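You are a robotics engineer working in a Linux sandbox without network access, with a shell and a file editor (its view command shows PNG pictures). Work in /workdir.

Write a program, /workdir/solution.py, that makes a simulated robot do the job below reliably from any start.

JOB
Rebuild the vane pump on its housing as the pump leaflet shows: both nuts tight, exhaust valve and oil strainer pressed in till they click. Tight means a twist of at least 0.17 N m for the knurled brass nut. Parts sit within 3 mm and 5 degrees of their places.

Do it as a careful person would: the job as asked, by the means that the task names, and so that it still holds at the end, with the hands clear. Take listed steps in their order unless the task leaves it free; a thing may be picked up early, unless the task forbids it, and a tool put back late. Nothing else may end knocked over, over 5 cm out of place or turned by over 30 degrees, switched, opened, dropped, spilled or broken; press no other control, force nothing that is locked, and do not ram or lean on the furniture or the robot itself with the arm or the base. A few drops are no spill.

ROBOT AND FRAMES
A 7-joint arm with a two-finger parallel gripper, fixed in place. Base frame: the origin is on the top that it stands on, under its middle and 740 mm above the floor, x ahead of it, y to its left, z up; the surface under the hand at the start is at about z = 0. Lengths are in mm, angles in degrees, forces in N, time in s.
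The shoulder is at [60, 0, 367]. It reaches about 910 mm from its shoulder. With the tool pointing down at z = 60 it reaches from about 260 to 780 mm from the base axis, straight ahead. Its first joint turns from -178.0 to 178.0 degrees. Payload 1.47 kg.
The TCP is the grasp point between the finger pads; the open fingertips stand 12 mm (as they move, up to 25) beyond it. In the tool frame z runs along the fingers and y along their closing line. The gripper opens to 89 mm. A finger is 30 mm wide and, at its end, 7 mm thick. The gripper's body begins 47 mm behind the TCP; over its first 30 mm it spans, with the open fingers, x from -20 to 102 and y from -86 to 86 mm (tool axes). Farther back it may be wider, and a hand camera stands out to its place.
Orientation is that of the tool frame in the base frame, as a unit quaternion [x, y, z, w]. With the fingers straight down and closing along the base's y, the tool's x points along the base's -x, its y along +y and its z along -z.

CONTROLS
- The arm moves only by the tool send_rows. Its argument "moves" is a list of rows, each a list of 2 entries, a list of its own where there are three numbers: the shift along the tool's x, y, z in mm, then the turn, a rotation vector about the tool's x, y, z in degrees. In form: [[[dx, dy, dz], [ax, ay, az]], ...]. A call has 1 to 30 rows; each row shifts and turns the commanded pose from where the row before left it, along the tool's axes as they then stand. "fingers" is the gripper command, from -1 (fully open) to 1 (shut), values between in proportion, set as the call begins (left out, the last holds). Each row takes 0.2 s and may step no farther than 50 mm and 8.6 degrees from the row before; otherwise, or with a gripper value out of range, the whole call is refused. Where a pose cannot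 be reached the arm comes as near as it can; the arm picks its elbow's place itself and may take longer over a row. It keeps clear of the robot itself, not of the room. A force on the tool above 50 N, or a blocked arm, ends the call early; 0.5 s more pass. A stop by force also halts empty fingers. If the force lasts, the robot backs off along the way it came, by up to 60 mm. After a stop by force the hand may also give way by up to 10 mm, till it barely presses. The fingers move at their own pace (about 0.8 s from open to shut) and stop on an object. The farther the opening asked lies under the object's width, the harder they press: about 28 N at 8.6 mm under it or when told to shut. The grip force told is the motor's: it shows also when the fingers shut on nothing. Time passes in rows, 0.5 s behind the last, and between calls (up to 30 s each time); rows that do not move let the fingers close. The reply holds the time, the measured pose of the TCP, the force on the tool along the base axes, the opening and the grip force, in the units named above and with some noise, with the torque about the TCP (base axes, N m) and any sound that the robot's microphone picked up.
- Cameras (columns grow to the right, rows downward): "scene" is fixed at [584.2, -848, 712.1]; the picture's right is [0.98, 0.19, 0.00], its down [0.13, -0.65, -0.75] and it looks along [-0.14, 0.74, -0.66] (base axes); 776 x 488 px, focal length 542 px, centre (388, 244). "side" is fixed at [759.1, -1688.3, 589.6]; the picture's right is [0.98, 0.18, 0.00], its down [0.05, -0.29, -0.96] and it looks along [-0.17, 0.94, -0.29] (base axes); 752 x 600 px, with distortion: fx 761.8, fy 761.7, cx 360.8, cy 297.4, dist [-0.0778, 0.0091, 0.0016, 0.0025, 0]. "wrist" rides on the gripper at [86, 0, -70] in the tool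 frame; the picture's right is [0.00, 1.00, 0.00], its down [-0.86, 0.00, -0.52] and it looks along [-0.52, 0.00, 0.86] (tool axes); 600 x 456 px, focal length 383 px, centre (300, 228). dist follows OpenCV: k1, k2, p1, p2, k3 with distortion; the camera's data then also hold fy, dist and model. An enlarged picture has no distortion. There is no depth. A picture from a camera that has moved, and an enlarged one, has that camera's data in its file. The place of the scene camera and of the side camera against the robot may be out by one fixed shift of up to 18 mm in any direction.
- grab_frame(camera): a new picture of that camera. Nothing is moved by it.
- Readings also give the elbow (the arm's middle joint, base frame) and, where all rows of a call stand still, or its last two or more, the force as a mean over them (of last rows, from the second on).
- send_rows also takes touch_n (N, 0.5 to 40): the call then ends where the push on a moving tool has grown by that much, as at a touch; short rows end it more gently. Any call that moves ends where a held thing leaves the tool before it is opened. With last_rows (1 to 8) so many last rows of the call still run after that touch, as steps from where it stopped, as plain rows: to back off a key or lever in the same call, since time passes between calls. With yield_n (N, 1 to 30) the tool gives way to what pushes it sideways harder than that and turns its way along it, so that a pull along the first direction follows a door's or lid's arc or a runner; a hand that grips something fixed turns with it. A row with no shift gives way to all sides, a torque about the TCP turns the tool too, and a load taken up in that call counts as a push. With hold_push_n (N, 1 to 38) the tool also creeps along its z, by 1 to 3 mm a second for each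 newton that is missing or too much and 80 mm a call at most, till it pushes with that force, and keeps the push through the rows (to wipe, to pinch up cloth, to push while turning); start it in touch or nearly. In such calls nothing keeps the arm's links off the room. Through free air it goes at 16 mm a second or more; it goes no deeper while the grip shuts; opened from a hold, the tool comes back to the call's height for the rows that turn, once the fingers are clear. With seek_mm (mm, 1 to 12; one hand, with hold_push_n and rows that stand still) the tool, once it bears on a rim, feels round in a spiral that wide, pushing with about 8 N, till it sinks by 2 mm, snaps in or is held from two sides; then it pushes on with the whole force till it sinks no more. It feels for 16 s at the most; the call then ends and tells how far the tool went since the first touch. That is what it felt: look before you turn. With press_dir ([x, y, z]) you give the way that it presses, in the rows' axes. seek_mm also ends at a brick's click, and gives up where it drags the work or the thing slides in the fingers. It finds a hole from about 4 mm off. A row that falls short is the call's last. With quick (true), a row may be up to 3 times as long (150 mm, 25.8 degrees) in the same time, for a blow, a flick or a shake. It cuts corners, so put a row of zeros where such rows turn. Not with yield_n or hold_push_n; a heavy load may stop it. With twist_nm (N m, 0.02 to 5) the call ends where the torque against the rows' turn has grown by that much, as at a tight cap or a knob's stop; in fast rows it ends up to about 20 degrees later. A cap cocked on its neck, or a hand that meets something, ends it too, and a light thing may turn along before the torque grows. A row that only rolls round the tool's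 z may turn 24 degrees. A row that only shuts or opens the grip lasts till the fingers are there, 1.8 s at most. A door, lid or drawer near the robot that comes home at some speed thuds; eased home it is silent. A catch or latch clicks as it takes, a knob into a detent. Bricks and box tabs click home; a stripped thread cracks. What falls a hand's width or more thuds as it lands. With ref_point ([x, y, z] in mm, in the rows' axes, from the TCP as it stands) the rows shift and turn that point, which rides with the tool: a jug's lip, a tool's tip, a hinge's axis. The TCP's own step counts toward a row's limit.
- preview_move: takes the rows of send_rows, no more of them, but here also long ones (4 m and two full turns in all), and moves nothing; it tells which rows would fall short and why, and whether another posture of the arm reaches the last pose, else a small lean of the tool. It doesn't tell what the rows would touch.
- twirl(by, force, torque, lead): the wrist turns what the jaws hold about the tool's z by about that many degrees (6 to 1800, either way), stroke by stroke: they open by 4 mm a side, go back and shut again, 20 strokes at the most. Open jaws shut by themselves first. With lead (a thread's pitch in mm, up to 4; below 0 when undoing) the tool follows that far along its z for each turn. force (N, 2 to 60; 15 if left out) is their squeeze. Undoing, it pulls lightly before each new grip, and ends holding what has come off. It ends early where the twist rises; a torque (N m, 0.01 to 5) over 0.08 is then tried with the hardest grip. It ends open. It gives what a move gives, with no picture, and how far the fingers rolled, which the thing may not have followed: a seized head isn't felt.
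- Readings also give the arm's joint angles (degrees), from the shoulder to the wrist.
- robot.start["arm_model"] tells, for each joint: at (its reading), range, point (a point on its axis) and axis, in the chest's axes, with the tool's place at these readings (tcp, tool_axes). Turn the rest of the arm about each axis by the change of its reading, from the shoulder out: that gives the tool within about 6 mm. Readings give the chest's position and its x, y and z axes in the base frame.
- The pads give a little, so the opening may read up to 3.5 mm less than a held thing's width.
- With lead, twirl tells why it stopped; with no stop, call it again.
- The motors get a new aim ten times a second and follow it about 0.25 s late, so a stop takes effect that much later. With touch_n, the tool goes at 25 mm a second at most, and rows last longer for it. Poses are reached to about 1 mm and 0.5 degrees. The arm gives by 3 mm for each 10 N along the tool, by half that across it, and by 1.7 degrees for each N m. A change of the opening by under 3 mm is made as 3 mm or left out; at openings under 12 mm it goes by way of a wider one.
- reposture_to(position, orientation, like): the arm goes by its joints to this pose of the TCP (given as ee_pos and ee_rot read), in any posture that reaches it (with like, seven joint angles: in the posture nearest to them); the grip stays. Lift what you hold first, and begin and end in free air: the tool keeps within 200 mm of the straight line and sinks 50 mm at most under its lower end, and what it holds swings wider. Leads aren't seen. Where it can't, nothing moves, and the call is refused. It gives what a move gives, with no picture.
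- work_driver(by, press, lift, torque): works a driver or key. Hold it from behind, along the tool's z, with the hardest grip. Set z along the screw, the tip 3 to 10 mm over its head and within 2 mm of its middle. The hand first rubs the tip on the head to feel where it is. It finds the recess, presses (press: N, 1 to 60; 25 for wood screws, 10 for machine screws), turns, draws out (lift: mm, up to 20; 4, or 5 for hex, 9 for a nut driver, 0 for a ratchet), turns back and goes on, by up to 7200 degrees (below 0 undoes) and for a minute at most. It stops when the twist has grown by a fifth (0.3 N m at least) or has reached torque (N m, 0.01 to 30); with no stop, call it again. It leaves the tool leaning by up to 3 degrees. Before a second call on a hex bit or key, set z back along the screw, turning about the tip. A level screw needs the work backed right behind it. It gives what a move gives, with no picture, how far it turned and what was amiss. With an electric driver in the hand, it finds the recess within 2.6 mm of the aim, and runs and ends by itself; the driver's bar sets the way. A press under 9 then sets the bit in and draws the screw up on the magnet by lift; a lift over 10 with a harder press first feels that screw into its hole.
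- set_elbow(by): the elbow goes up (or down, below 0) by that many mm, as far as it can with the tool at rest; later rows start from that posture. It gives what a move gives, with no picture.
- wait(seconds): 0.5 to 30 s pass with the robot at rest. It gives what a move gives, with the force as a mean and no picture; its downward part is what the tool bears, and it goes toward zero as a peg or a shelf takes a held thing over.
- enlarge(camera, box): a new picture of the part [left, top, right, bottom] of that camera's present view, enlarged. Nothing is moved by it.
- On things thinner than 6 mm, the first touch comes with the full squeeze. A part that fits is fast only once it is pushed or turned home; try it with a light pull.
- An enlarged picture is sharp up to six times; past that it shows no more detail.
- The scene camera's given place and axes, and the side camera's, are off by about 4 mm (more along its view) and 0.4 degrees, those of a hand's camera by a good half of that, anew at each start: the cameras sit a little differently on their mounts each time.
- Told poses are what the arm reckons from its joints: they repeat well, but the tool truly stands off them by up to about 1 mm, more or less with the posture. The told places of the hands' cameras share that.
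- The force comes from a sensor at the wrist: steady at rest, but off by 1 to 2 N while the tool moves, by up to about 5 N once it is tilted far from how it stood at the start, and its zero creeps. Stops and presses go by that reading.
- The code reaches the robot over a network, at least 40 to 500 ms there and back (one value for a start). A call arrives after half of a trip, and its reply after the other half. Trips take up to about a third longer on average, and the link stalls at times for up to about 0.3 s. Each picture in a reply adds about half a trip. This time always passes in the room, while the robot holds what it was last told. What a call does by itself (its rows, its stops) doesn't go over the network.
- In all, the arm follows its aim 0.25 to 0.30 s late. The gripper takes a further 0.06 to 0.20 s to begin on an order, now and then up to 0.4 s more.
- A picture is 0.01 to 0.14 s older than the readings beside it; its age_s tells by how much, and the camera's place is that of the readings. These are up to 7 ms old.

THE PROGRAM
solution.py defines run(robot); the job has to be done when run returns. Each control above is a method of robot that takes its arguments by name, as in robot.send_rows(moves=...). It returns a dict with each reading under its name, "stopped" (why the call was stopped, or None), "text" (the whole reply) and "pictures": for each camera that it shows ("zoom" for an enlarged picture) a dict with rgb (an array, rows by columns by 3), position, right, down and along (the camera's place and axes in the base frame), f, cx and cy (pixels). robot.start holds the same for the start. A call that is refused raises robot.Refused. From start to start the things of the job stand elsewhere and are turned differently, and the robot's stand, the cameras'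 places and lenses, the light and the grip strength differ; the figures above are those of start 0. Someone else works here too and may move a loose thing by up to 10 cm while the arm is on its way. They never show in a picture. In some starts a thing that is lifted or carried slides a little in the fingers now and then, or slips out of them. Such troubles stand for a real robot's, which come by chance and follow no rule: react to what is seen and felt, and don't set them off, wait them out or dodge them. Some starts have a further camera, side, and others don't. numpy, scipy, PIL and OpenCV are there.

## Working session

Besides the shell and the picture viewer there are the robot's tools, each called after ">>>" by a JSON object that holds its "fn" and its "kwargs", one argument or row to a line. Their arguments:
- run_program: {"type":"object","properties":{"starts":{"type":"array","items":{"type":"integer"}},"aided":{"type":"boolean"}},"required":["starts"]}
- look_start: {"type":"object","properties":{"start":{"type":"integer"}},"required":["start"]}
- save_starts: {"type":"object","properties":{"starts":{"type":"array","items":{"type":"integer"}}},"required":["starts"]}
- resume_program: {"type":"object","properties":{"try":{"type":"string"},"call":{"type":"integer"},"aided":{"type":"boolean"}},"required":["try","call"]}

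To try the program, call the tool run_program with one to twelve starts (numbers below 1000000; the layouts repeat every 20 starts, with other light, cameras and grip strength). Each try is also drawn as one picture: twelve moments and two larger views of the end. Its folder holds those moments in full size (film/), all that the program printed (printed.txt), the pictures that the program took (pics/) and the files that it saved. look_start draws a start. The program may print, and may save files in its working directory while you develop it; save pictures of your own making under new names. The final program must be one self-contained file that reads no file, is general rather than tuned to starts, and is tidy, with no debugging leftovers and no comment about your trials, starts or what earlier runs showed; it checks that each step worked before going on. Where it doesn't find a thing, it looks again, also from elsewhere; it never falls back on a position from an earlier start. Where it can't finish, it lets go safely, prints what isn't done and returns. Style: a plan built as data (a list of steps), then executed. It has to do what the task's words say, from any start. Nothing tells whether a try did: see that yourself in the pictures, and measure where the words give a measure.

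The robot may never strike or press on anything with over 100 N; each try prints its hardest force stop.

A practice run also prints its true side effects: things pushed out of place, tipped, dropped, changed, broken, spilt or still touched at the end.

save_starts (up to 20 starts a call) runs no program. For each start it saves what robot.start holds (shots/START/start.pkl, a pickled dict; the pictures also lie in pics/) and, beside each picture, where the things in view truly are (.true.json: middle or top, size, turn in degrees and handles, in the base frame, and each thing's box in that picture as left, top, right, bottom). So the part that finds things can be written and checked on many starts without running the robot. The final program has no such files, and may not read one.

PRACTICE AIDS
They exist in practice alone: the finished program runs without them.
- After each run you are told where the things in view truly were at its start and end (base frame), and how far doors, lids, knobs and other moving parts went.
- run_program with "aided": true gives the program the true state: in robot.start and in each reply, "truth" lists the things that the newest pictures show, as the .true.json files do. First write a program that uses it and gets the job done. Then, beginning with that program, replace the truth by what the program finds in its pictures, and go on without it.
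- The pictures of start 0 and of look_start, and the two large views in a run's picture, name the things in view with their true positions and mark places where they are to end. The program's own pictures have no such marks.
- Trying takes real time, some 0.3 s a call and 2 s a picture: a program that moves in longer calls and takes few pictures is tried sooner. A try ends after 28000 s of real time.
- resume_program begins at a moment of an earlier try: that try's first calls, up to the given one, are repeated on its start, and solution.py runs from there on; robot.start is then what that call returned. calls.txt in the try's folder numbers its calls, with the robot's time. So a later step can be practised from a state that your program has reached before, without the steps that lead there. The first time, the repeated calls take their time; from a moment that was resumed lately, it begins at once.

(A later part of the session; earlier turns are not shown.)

```bash
cd /workdir && ls -la . src dev runs && wc -l src/*.py dev/*.py
```

```text
.:
total 100
drwxr-xr-x  9 agent agent  4096 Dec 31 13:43 .
drwxr-xr-x 22 root  root   4096 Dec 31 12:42 ..
drwxr-xr-x  2 agent agent  4096 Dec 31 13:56 dev
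drwxr-xr-x  2 agent agent  4096 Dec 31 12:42 pics
drwxr-xr-x  8 agent agent  4096 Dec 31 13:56 runs
drwxr-xr-x 22 agent agent  4096 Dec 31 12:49 shots
-rw-r--r--  1 agent agent 57620 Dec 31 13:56 solution.py
drwxr-xr-x  2 agent agent  4096 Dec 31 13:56 src
drwxr-xr-x  3 agent agent  4096 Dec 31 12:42 start0
drwxr-xr-x  2 agent agent  4096 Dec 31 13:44 v

dev:
total 52
drwxr-xr-x 2 agent agent 4096 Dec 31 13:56 .
drwxr-xr-x 9 agent agent 4096 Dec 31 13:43 ..
-rw-r--r-- 1 agent agent 3382 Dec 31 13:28 base.py
-rw-r--r-- 1 agent agent  414 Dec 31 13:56 build.py
-rw-r--r-- 1 agent agent 4313 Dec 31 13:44 fitdims.py
-rw-r--r-- 1 agent agent 2514 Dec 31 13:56 hooks.py
-rw-r--r-- 1 agent agent  521 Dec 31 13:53 lib.py
-rw-r--r-- 1 agent agent 4358 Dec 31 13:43 measure.py
-rw-r--r-- 1 agent agent  494 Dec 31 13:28 mont.py
-rw-r--r-- 1 agent agent 1546 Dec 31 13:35 rect.py
-rw-r--r-- 1 agent agent  803 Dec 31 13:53 t_scene.py

runs:
total 32
drwxr-xr-x 8 agent agent 4096 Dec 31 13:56 .
drwxr-xr-x 9 agent agent 4096 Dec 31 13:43 ..
drwxr-xr-x 4 agent agent 4096 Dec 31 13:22 002_start1
drwxr-xr-x 4 agent agent 4096 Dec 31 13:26 003_start1
drwxr-xr-x 4 agent agent 4096 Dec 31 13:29 004_start1
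drwxr-xr-x 4 agent agent 4096 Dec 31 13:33 005_start1
drwxr-xr-x 4 agent agent 4096 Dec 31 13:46 006_start1
drwxr-xr-x 4 agent agent 4096 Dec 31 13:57 007_start17

src:
total 80
drwxr-xr-x 2 agent agent  4096 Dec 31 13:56 .
drwxr-xr-x 9 agent agent  4096 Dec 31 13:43 ..
-rw-r--r-- 1 agent agent  1912 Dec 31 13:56 a_geom.py
-rw-r--r-- 1 agent agent  6945 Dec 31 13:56 b_shapes.py
-rw-r--r-- 1 agent agent  9270 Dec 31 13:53 c_parts.py
-rw-r--r-- 1 agent agent  7605 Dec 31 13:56 d_hand.py
-rw-r--r-- 1 agent agent 13973 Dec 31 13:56 e_vision.py
-rw-r--r-- 1 agent agent  8260 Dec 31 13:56 f_arm.py
-rw-r--r-- 1 agent agent  4915 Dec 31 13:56 g_world.py
-rw-r--r-- 1 agent agent  2226 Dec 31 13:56 z_run.py
   74 src/a_geom.py
  160 src/b_shapes.py
  170 src/c_parts.py
  157 src/d_hand.py
  270 src/e_vision.py
  178 src/f_arm.py
  105 src/g_world.py
   33 src/z_run.py
   68 dev/base.py
    7 dev/build.py
   66 dev/fitdims.py
   37 dev/hooks.py
    8 dev/lib.py
   48 dev/measure.py
    8 dev/mont.py
   23 dev/rect.py
   10 dev/t_scene.py
 1422 total
```

```bash
cd /workdir && cat src/a_geom.py src/b_shapes.py src/c_parts.py
```

```text
"""Rebuilds the vane pump on its housing.

Lengths are in mm, angles in degrees, forces in N. A pose is a 4 x 4 matrix.
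"""
from itertools import islice

import cv2
import numpy as np
from scipy import ndimage
from scipy.spatial.distance import cdist
from scipy.spatial.transform import Rotation

# ---------------------------------------------------------------- geometry

EX, EY, EZ = np.eye(3)


def unit(v):
    return v / (np.linalg.norm(v, axis=-1, keepdims=True) + 1e-12)


def wrap(angle, period=360.0):
    return (angle + period / 2) % period - period / 2


def turn(vector):
    """Rotation matrix of a rotation vector."""
    return cv2.Rodrigues(np.radians(np.asarray(vector, float)))[0]


def turn_vector(matrix):
    return Rotation.from_matrix(matrix[:3, :3]).as_rotvec(degrees=True)


def swing(a, b):
    """Rotation vector of the shortest turn from direction a to direction b."""
    axis = np.cross(a, b)
    if np.linalg.norm(axis) < 1e-9 and a @ b < 0:
        return 180 * unit(np.cross(a, EX if abs(a[0]) < 0.7 else EY))
    return unit(axis) * np.degrees(np.arctan2(np.linalg.norm(axis), a @ b))


def angle_between(a, b):
    return float(np.linalg.norm(swing(a, b)))


def bearing(v):
    return float(np.degrees(np.arctan2(v[1], v[0])))


def pose(position=(0, 0, 0), rotation=None, yaw=0.0):
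    out = np.eye(4)
    out[:3, :3] = turn(EZ * yaw) if rotation is None else rotation
    out[:3, 3] = position
    return out


def inverse(frame):
    return pose(-frame[:3, :3].T @ frame[:3, 3], frame[:3, :3].T)


def carry(frame, points):
    return np.asarray(points, float) @ frame[:3, :3].T + frame[:3, 3]


def shifted(frame, offset):
    return pose(frame[:3, 3] + offset, frame[:3, :3])


def nudged(frame, change):
    """The frame shifted by change[:3] and turned about its origin by change[3:]."""
    return pose(frame[:3, 3] + change[:3], turn(change[3:]) @ frame[:3, :3])


# ---------------------------------------------------------------- solids

CORNERS = np.array([(x, y, z) for x in (-1, 1) for y in (-1, 1) for z in (-1, 1)], float)


def arc(centre, radius, start=0.0, end=360.0):
    count = int(max(abs(end - start) / 11, np.radians(abs(end - start)) * radius / 2.1)) + 1
    angles = np.radians(np.linspace(start, end, count, endpoint=False))
    return np.asarray(centre, float) + radius * np.stack([np.cos(angles), np.sin(angles)], 1)


def polar(radius, angle):
    return radius * np.array([np.cos(np.radians(angle)), np.sin(np.radians(angle))])


def line(a, b, step=1.45):
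    return np.linspace(a, b, int(np.linalg.norm(np.subtract(b, a)) / step) + 1, endpoint=False)


def rectangle(half_x, half_y, centre=(0, 0), step=1.45):
    corners = np.array([(-1, -1), (1, -1), (1, 1), (-1, 1)]) * (half_x, half_y) + centre
    return np.vstack([line(a, b, step) for a, b in zip(corners, np.roll(corners, -1, 0))])


def grid(low, high, step):
    return np.stack(np.meshgrid(*(np.arange(a, b + step / 2, step) for a, b in zip(low, high))), -1)


def at_height(points, z):
    points = np.asarray(points, float)
    return np.concatenate([points, np.full_like(points[..., :1], z)], -1)


def loop_edges(loop, z):
    ahead = np.roll(loop, -1, 0)
    return at_height((loop + ahead) / 2, z), at_height(unit(ahead - loop), 0.0)


def join_edges(edges):
    if not edges:
        return np.zeros((0, 3)), np.zeros((0, 3))
    return np.vstack([e[0] for e in edges]), np.vstack([e[1] for e in edges])


class Prism:
    """An outline (first loop) with holes (other loops), drawn out along z."""
    GRID = 0.25

    def __init__(self, loops, low, high):
        self.loops, self.low, self.high = loops, low, high
        self.corner = loops[0].min(0) - 1
        self.mask = None
        self.top_edges = join_edges([loop_edges(loop, high) for loop in loops])

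    def edges(self, eye):
        return self.top_edges

    def inside(self, points):
        if self.mask is None:
            width, height = ((self.loops[0].max(0) + 1 - self.corner) / self.GRID).astype(int)
            mask = np.zeros((height, width), np.uint8)
            cv2.fillPoly(mask, [np.int32((p - self.corner) / self.GRID * 8) for p in self.loops], 1, shift=3)
            self.mask = cv2.erode(mask, np.ones((3, 3), np.uint8)).astype(bool)
        cell = np.rint((points[..., :2] - self.corner) / self.GRID).astype(int)
        rows, columns = self.mask.shape
        within = self.mask[cell[..., 1].clip(0, rows - 1), cell[..., 0].clip(0, columns - 1)]
        return within & (points[..., 2] > self.low + 0.05) & (points[..., 2] < self.high - 0.05)

    def skin(self):
        """Points on the outer wall and the top."""
        heights = np.linspace(self.low, self.high, int((self.high - self.low) / 9) + 2)
        top = grid(self.loops[0].min(0), self.loops[0].max(0), 5.0).reshape(-1, 2)
        top = top[self.inside(at_height(top, (self.low + self.high) / 2))]
        return np.vstack([at_height(self.loops[0], z) for z in heights] + [at_height(top, self.high)])


class Block:
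    """A box with chamfered edges, standing on z = 0; it is recognised by its outline."""

    def __init__(self, half_x, half_y, height, chamfer):
        self.half, self.centre = np.array([half_x, half_y, height / 2]), EZ * height / 2
        self.chamfer = chamfer
        self.corners = self.centre + np.vstack([CORNERS * (self.half - chamfer * (1 - axis)) for axis in np.eye(3)])

    def edges(self, eye):
        local = (self.corners - eye) @ turn(swing(EZ, unit(self.centre - eye)))
        hull = self.corners[cv2.convexHull(np.float32(local[:, :2] / local[:, 2:]), returnPoints=False)[:, 0]]
        sides = [(line(a, b, 0.9)[1:], unit(b - a)) for a, b in zip(hull, np.roll(hull, -1, 0))]
        return join_edges([(points, np.tile(way, (len(points), 1))) for points, way in sides])

    def inside(self, points):
        return (abs(points - self.centre) < self.half - self.chamfer).all(-1)

    def skin(self):
        outline = rectangle(*self.half[:2], step=3.0)
        return np.vstack([at_height(outline, z) for z in np.linspace(0, 2 * self.half[2], 7)])


class Lathe:
    """A round solid with a profile of (radius, z) from the bottom up; rims are its sharp circles."""

    def __init__(self, profile, rims=(), centre=(0, 0), flanks=True):
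        self.profile = np.array(profile, float)
        self.centre = np.array([*centre, 0.0])
        self.flanks = flanks
        self.rims = []
        for radius, z in rims:
            ring = arc((0, 0), radius)
            self.rims.append((at_height(ring + centre, z), at_height(unit(ring[:, ::-1] * (-1, 1)), 0.0)))

    def edges(self, eye):
        edges = list(self.rims)
        eye = eye - self.centre
        for (r0, z0), (r1, z1) in zip(self.profile, self.profile[1:]):
            if not self.flanks or z1 - z0 < 0.9:
                continue
            cosine = (r0 + (r1 - r0) / (z1 - z0) * (eye[2] - z0)) / (np.hypot(*eye[:2]) + 1e-9)
            if abs(cosine) > 0.97:
                continue
            count = min(int((z1 - z0) / 0.93) + 1, 16)
            part = (np.arange(count)[:, None] + 0.5) / count
            for side in (-1, 1):
                way = polar(1, bearing(eye) + side * np.degrees(np.arccos(cosine)))
                a, b = np.array([*(r0 * way), z0]), np.array([*(r1 * way), z1])
                edges.append((self.centre + a + part * (b - a), np.tile(unit(b - a), (count, 1))))
        return join_edges(edges)

    def inside(self, points):
        local = points - self.centre
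        radius = np.interp(local[..., 2], self.profile[:, 1], self.profile[:, 0], 0, 0)
        ends = (local[..., 2] > self.profile[0, 1] + 0.05) & (local[..., 2] < self.profile[-1, 1] - 0.05)
        return ends & (np.hypot(local[..., 0], local[..., 1]) < radius - 0.1)

    def skin(self):
        rings = np.vstack([line(a, b, 5.0) for a, b in zip(self.profile, self.profile[1:])] + [self.profile[-1]])
        return np.vstack([at_height(arc(self.centre[:2], r), z) for r, z in rings])


class Shape:
    """A rigid thing made of solids."""
    STEPS = np.concatenate([np.arange(0.4, 8, 0.6), np.arange(8, 40, 1.6), np.arange(40, 130, 4.0)])

    def __init__(self, *solids):
        self.solids = solids
        self.skin = np.vstack([solid.skin() for solid in solids])
        self.middle = (self.skin.min(0) + self.skin.max(0)) / 2
        self.radius = np.linalg.norm(self.skin - self.middle, axis=1).max()

    def edges(self, eye):
        return join_edges([solid.edges(eye) for solid in self.solids])

    def inside(self, points):
        return np.any([solid.inside(points) for solid in self.solids], 0)

    def hides(self, points, eye):
        """For each point, whether this shape lies between it and the eye."""
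        rays = points[:, None] + unit(eye - points)[:, None] * self.STEPS[:, None]
        return self.inside(rays).any(1)


# ---------------------------------------------------------------- the pump and its parts
# The pump's frame stands on the bench under the shaft, with the studs on its -y side.
# A part's frame is upright when the part is assembled.

BODY_CENTRE = np.array([0.0, 3.75])
BODY_RADIUS = 40.8
STUDS = [(-50.05, -14.0), (50.05, -14.0)]
VALVE_PORT, STRAINER_PORT = (-21.0, 24.0), (21.0, 24.0)
STUD_TOP, SHAFT_TOP = 111.0, 89.0


def eared_outline():
    ear, radius = np.array(STUDS[1]), 8.85
    low, high = (BODY_CENTRE + polar(BODY_RADIUS, a) for a in (-34.3, -5.2))
    first, last = (wrap(bearing(p - ear) + side * np.degrees(np.arccos(radius / np.linalg.norm(p - ear))))
                   for p, side in ((low, 1), (high, -1)))
    half = np.vstack([arc(BODY_CENTRE, BODY_RADIUS, -90, -34.3), line(low, ear + polar(radius, first)),
                      arc(ear, radius, first, last), line(ear + polar(radius, last), high),
                      arc(BODY_CENTRE, BODY_RADIUS, -5.2, 90)])
    return np.vstack([half, [BODY_CENTRE + (0, BODY_RADIUS)], half[:0:-1] * (-1, 1)])


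def eared(height, *holes):
    return Prism([eared_outline(), *holes, *(arc(stud, 3.6) for stud in STUDS)], 0, height)


def two_flats(radius, flat):
    angle = np.degrees(np.arccos(flat / radius))
    half = np.vstack([line(polar(radius, -angle), polar(radius, angle), 0.9), arc((0, 0), radius, angle, 180 - angle)])
    return np.vstack([half, -half])


def rotor_shape(height):
    angle = np.degrees(np.arcsin(2.88 / 27))
    half = np.vstack([line(polar(27, -angle), (8.55, -2.88)), line((8.55, -2.88), (8.55, 2.88)),
                      line((8.55, 2.88), polar(27, angle)), arc((0, 0), 27, angle, 180 - angle)])
    return Shape(Prism([np.vstack([half, -half]), two_flats(7.5, 5.45)], 0, height))


def stud_solid(centre):
    return Lathe([(2.92, 34), (2.92, 92), (2.92, STUD_TOP - 2), (2, STUD_TOP)], [(2, STUD_TOP)], centre)


BASE = Prism([rectangle(75, 57.5, (0, 2.3), 5.0)], 0, 8)
HOUSING = Shape(Prism([eared_outline(), arc((0, 0), 13.15)], 8, 34), BASE, *map(stud_solid, STUDS),
                Lathe([(5, 34), (5, 85), (3, SHAFT_TOP)], [(3, SHAFT_TOP)], flanks=False))
SHAFT = Shape(Prism([two_flats(7.05, 5.05)], 34, 85), Lathe([(5, 85), (3, SHAFT_TOP)], flanks=False))
TRAY = Shape(Prism([rectangle(130, 54, step=4.0)], 0, 12))
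LEAFLET_WIDTH, LEAFLET_SLOPE, LEAFLET_FOOT = 428.0, np.array([0.0, 148.0, 268.0]), 194.0


class Grip:
    """A way to hold a part.

    point has to lie between the pads, from least to depth behind the fingertips. ways are the
    closing directions, or None for any across the part's axis. gap is the room left at each
    side on the way in. Grips that are not for fitting serve only to bring a part into reach.
    """

    def __init__(self, point, width, least, depth, ways=None, gap=5.0, offsets=(0,), fitting=True):
        self.point, self.width, self.least, self.depth = np.array(point, float), width, least, depth
        self.ways, self.gap, self.offsets, self.fitting = ways, gap, offsets, fitting


class Kind:
    """A sort of part.

    rests are the directions of its frame that can point up when it lies still: first the
    assembled one; from each other one it is turned over to the one before. twins are the turns
    about its middle that leave it the same. tint bounds its colour against the bench, as
    log ratios of red and of blue to green. circles are the radii by which it is spotted.
    """

    def __init__(self, name, shape, grips, tint, rests=(EZ,), twins=(), circles=(), centre=(0, 0), perch=0.0):
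        self.name, self.shape, self.grips, self.tint = name, shape, grips, np.array(tint)
        self.rests, self.circles, self.perch = [unit(np.array(r, float)) for r in rests], circles, perch
        self.round = isinstance(shape.solids[0], Lathe)
        self.face = np.array([*centre, shape.solids[0].skin()[:, 2].max()])
        about = pose((0, 0, shape.middle[2]))
        self.twins = [np.eye(4)] + [about @ pose(rotation=turn(180 * axis)) @ inverse(about) for axis in twins]

    def resting(self, rest, middle, floor, yaw=0.0):
        """The pose in which the part lies on a floor of that height."""
        return self.grounded(turn(EZ * yaw) @ turn(swing(self.rests[rest], EZ)), middle, floor)

    def grounded(self, rotation, middle, floor):
        position = np.array([*middle[:2], 0.0]) - rotation @ self.shape.middle
        position[2] = floor - (self.shape.skin @ rotation[2]).min()
        return pose(position, rotation)

    def rest_of(self, frame):
        """The rest nearest to this pose, and the angle by which the pose is off it."""
        ups = [(frame @ twin)[2, :3] for twin in self.twins]
        if self.round:
            ups = [np.array([np.hypot(*up[:2]), 0, up[2]]) for up in ups]
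        errors = [min(angle_between(rest, up) for up in ups) for rest in self.rests]
        return int(np.argmin(errors)), min(errors)


def leaning(angle):
    return turn(EY * angle) @ EZ


def level_ways(angles):
    return [np.array([*polar(1, a), 0.0]) for a in angles]


STEEL = [(-0.03, 0.42), (-0.1, 0.45)]
ANYWHERE = (0, 4, -4, 8, -8, 11, -11)
BETWEEN_EARS = level_ways([90, 80, 100, 70, 110, 60, 120, 52, 128])


def rotor_kind(name, height):
    grip = Grip((0, 0, height - 4), 54, 3, 8, level_ways(range(90, 270, 10)))
    return Kind(name, rotor_shape(height), [grip], STEEL, (EZ, EY), (EX, EY, EZ), circles=[27])


def ring_kind(name, height):
    grips = [Grip((*BODY_CENTRE, height - 4), 2 * BODY_RADIUS, 3, 9, BETWEEN_EARS)]
    grips += [Grip((*(BODY_CENTRE + polar(34.4, a)), height - 4), 13, 3, 14, level_ways([a]), fitting=False)
              for a in (20, 40, 60, 90, 120, 140, 160, 240, 270, 300)]
    return Kind(name, Shape(eared(height, arc(BODY_CENTRE, 31.7))), grips, STEEL, twins=[EY],
                circles=[BODY_RADIUS], centre=BODY_CENTRE)


def vane_kind(name, height, tint):
    grips = [Grip((0, 0, height - 3.5), 5, 2, 3.5, [EY], 4, ANYWHERE),
             Grip((0, 0, height / 2), 5, 1, 4, [EY], 4, ANYWHERE, fitting=False),
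             Grip((0, 0, height / 2), height, 1, 4, [EZ], 3, ANYWHERE, fitting=False)]
    grips += [Grip((0, y, z), 20, 1.5, 4, [EX], 3, ANYWHERE + (12.5, -12.5), fitting=False)
              for y in (-2, 2) for z in (4, height / 2, height - 4)]
    return Kind(name, Shape(Block(10, 2.5, height, 0.6)), grips, tint, (EZ, EY, EX), (EX, EY, EZ))


SEAL = Kind("shaft seal", Shape(Lathe([(12.45, 0), (12.45, 5.7)], [(12.45, 0), (12.45, 5.7), (7.55, 5.7)])),
            [Grip((0, 0, 4.5), 24.9, 1.5, 2.6)], [(0.42, 1.6), (-1.4, -0.08)], twins=[EX],
            circles=[12.45, 7.55], perch=20)
TALL_ROTOR, SHORT_ROTOR = rotor_kind("tall rotor", 25.8), rotor_kind("short rotor", 15.8)
TALL_RING, SHORT_RING = ring_kind("tall ring", 26), ring_kind("short ring", 16)
BROWN_VANE = vane_kind("brown vane", 25.3, [(0.45, 1.3), (-1.2, -0.05)])
GREEN_VANE = vane_kind("green vane", 15.3, [(-1.2, -0.1), (-0.9, 0.03)])
PLATE = Kind("middle plate", Shape(eared(6, arc((0, 0), 7.9), arc((0, 31), 3.5))),
             [Grip((*BODY_CENTRE, 4), 2 * BODY_RADIUS, 2, 3.3, BETWEEN_EARS, offsets=(0, 8, -8, 12, -12))],
             STEEL, twins=[EY], circles=[BODY_RADIUS], centre=BODY_CENTRE, perch=12)
COVER = Kind("end cover", Shape(eared(8, arc(VALVE_PORT, 3.55), arc(STRAINER_PORT, 4.55)),
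                                Lathe([(12.5, 8), (12.5, 20), (10.5, 22)], flanks=False)),
             [Grip((0, 0, 17), 25, 3, 7.5, level_ways(range(90, 270, 15)), offsets=(0, 6, -6))],
             STEEL, circles=[BODY_RADIUS], centre=BODY_CENTRE)
WASHER = Kind("washer", Shape(Lathe([(9.03, 0), (9.03, 2)], [(9.03, 2), (3.32, 2)], flanks=False)),
              [Grip((0, 0, 1.5), 18, 0.7, 2.7)], STEEL, twins=[EX], circles=[9.03, 3.32], perch=20)
NUT = Kind("knurled nut", Shape(Lathe([(7, 0), (7, 4.99), (12.5, 5), (12.5, 15)], [(12.5, 15), (3.32, 15)])),
           [Grip((0, 0, 11), 25, 2.5, 5, offsets=ANYWHERE)], [(0.15, 0.75), (-2.5, -0.15)], (EZ, EX, -EZ),
           circles=[12.5, 3.32])
VALVE = Kind("exhaust valve",
             Shape(Lathe([(2.1, -7), (3.12, -5.8), (3.12, -0.01), (9.8, 0), (9.8, 2), (6, 5), (6, 15.4),
                          (5.55, 16.45), (4.5, 16.9)], [(2.1, -7), (9.8, 0), (9.8, 2), (6, 5), (5.55, 16.45)])),
             [Grip((0, 0, 12), 12, 2.5, 6, gap=6, offsets=(0, 4, -4, 7, -7, 10.5, -10.5)),
              Grip((0, 0, 5), 25, 2.5, 6, [EZ], 4, ANYWHERE, fitting=False),
              Grip((0, 0, 1), 19.6, 2, 6, None, 4, ANYWHERE, fitting=False)],
             [(0.8, 3.0), (-0.4, 0.5)], (EZ, leaning(42.3), leaning(106), -EZ))
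STRAINER = Kind("oil strainer",
                Shape(Lathe([(3.12, -7), (4.1, -5.8), (4.1, -0.01), (9, 0), (9, 3), (8.5, 3.01), (8.5, 23),
                             (9, 23.01), (9, 24.3), (8.3, 25)], [(3.12, -7), (9, 0), (9, 3), (9, 23), (8.5, 24.9)])),
                [Grip((0, 0, 18), 18, 3, 9, offsets=ANYWHERE), Grip((0, 0, 20.5), 18, 3, 9, offsets=ANYWHERE),
                 Grip((0, 0, 12), 18, 3, 9, offsets=ANYWHERE, fitting=False),
                 Grip((0, 0, 9), 32, 2.5, 6, [EZ], 4, ANYWHERE, fitting=False)],
                [(0.1, 0.5), (-0.5, 0.35)], (EZ, EX, -EZ))
LOOKALIKES = [(TALL_ROTOR, SHORT_ROTOR), (TALL_RING, SHORT_RING, PLATE, COVER)]
```

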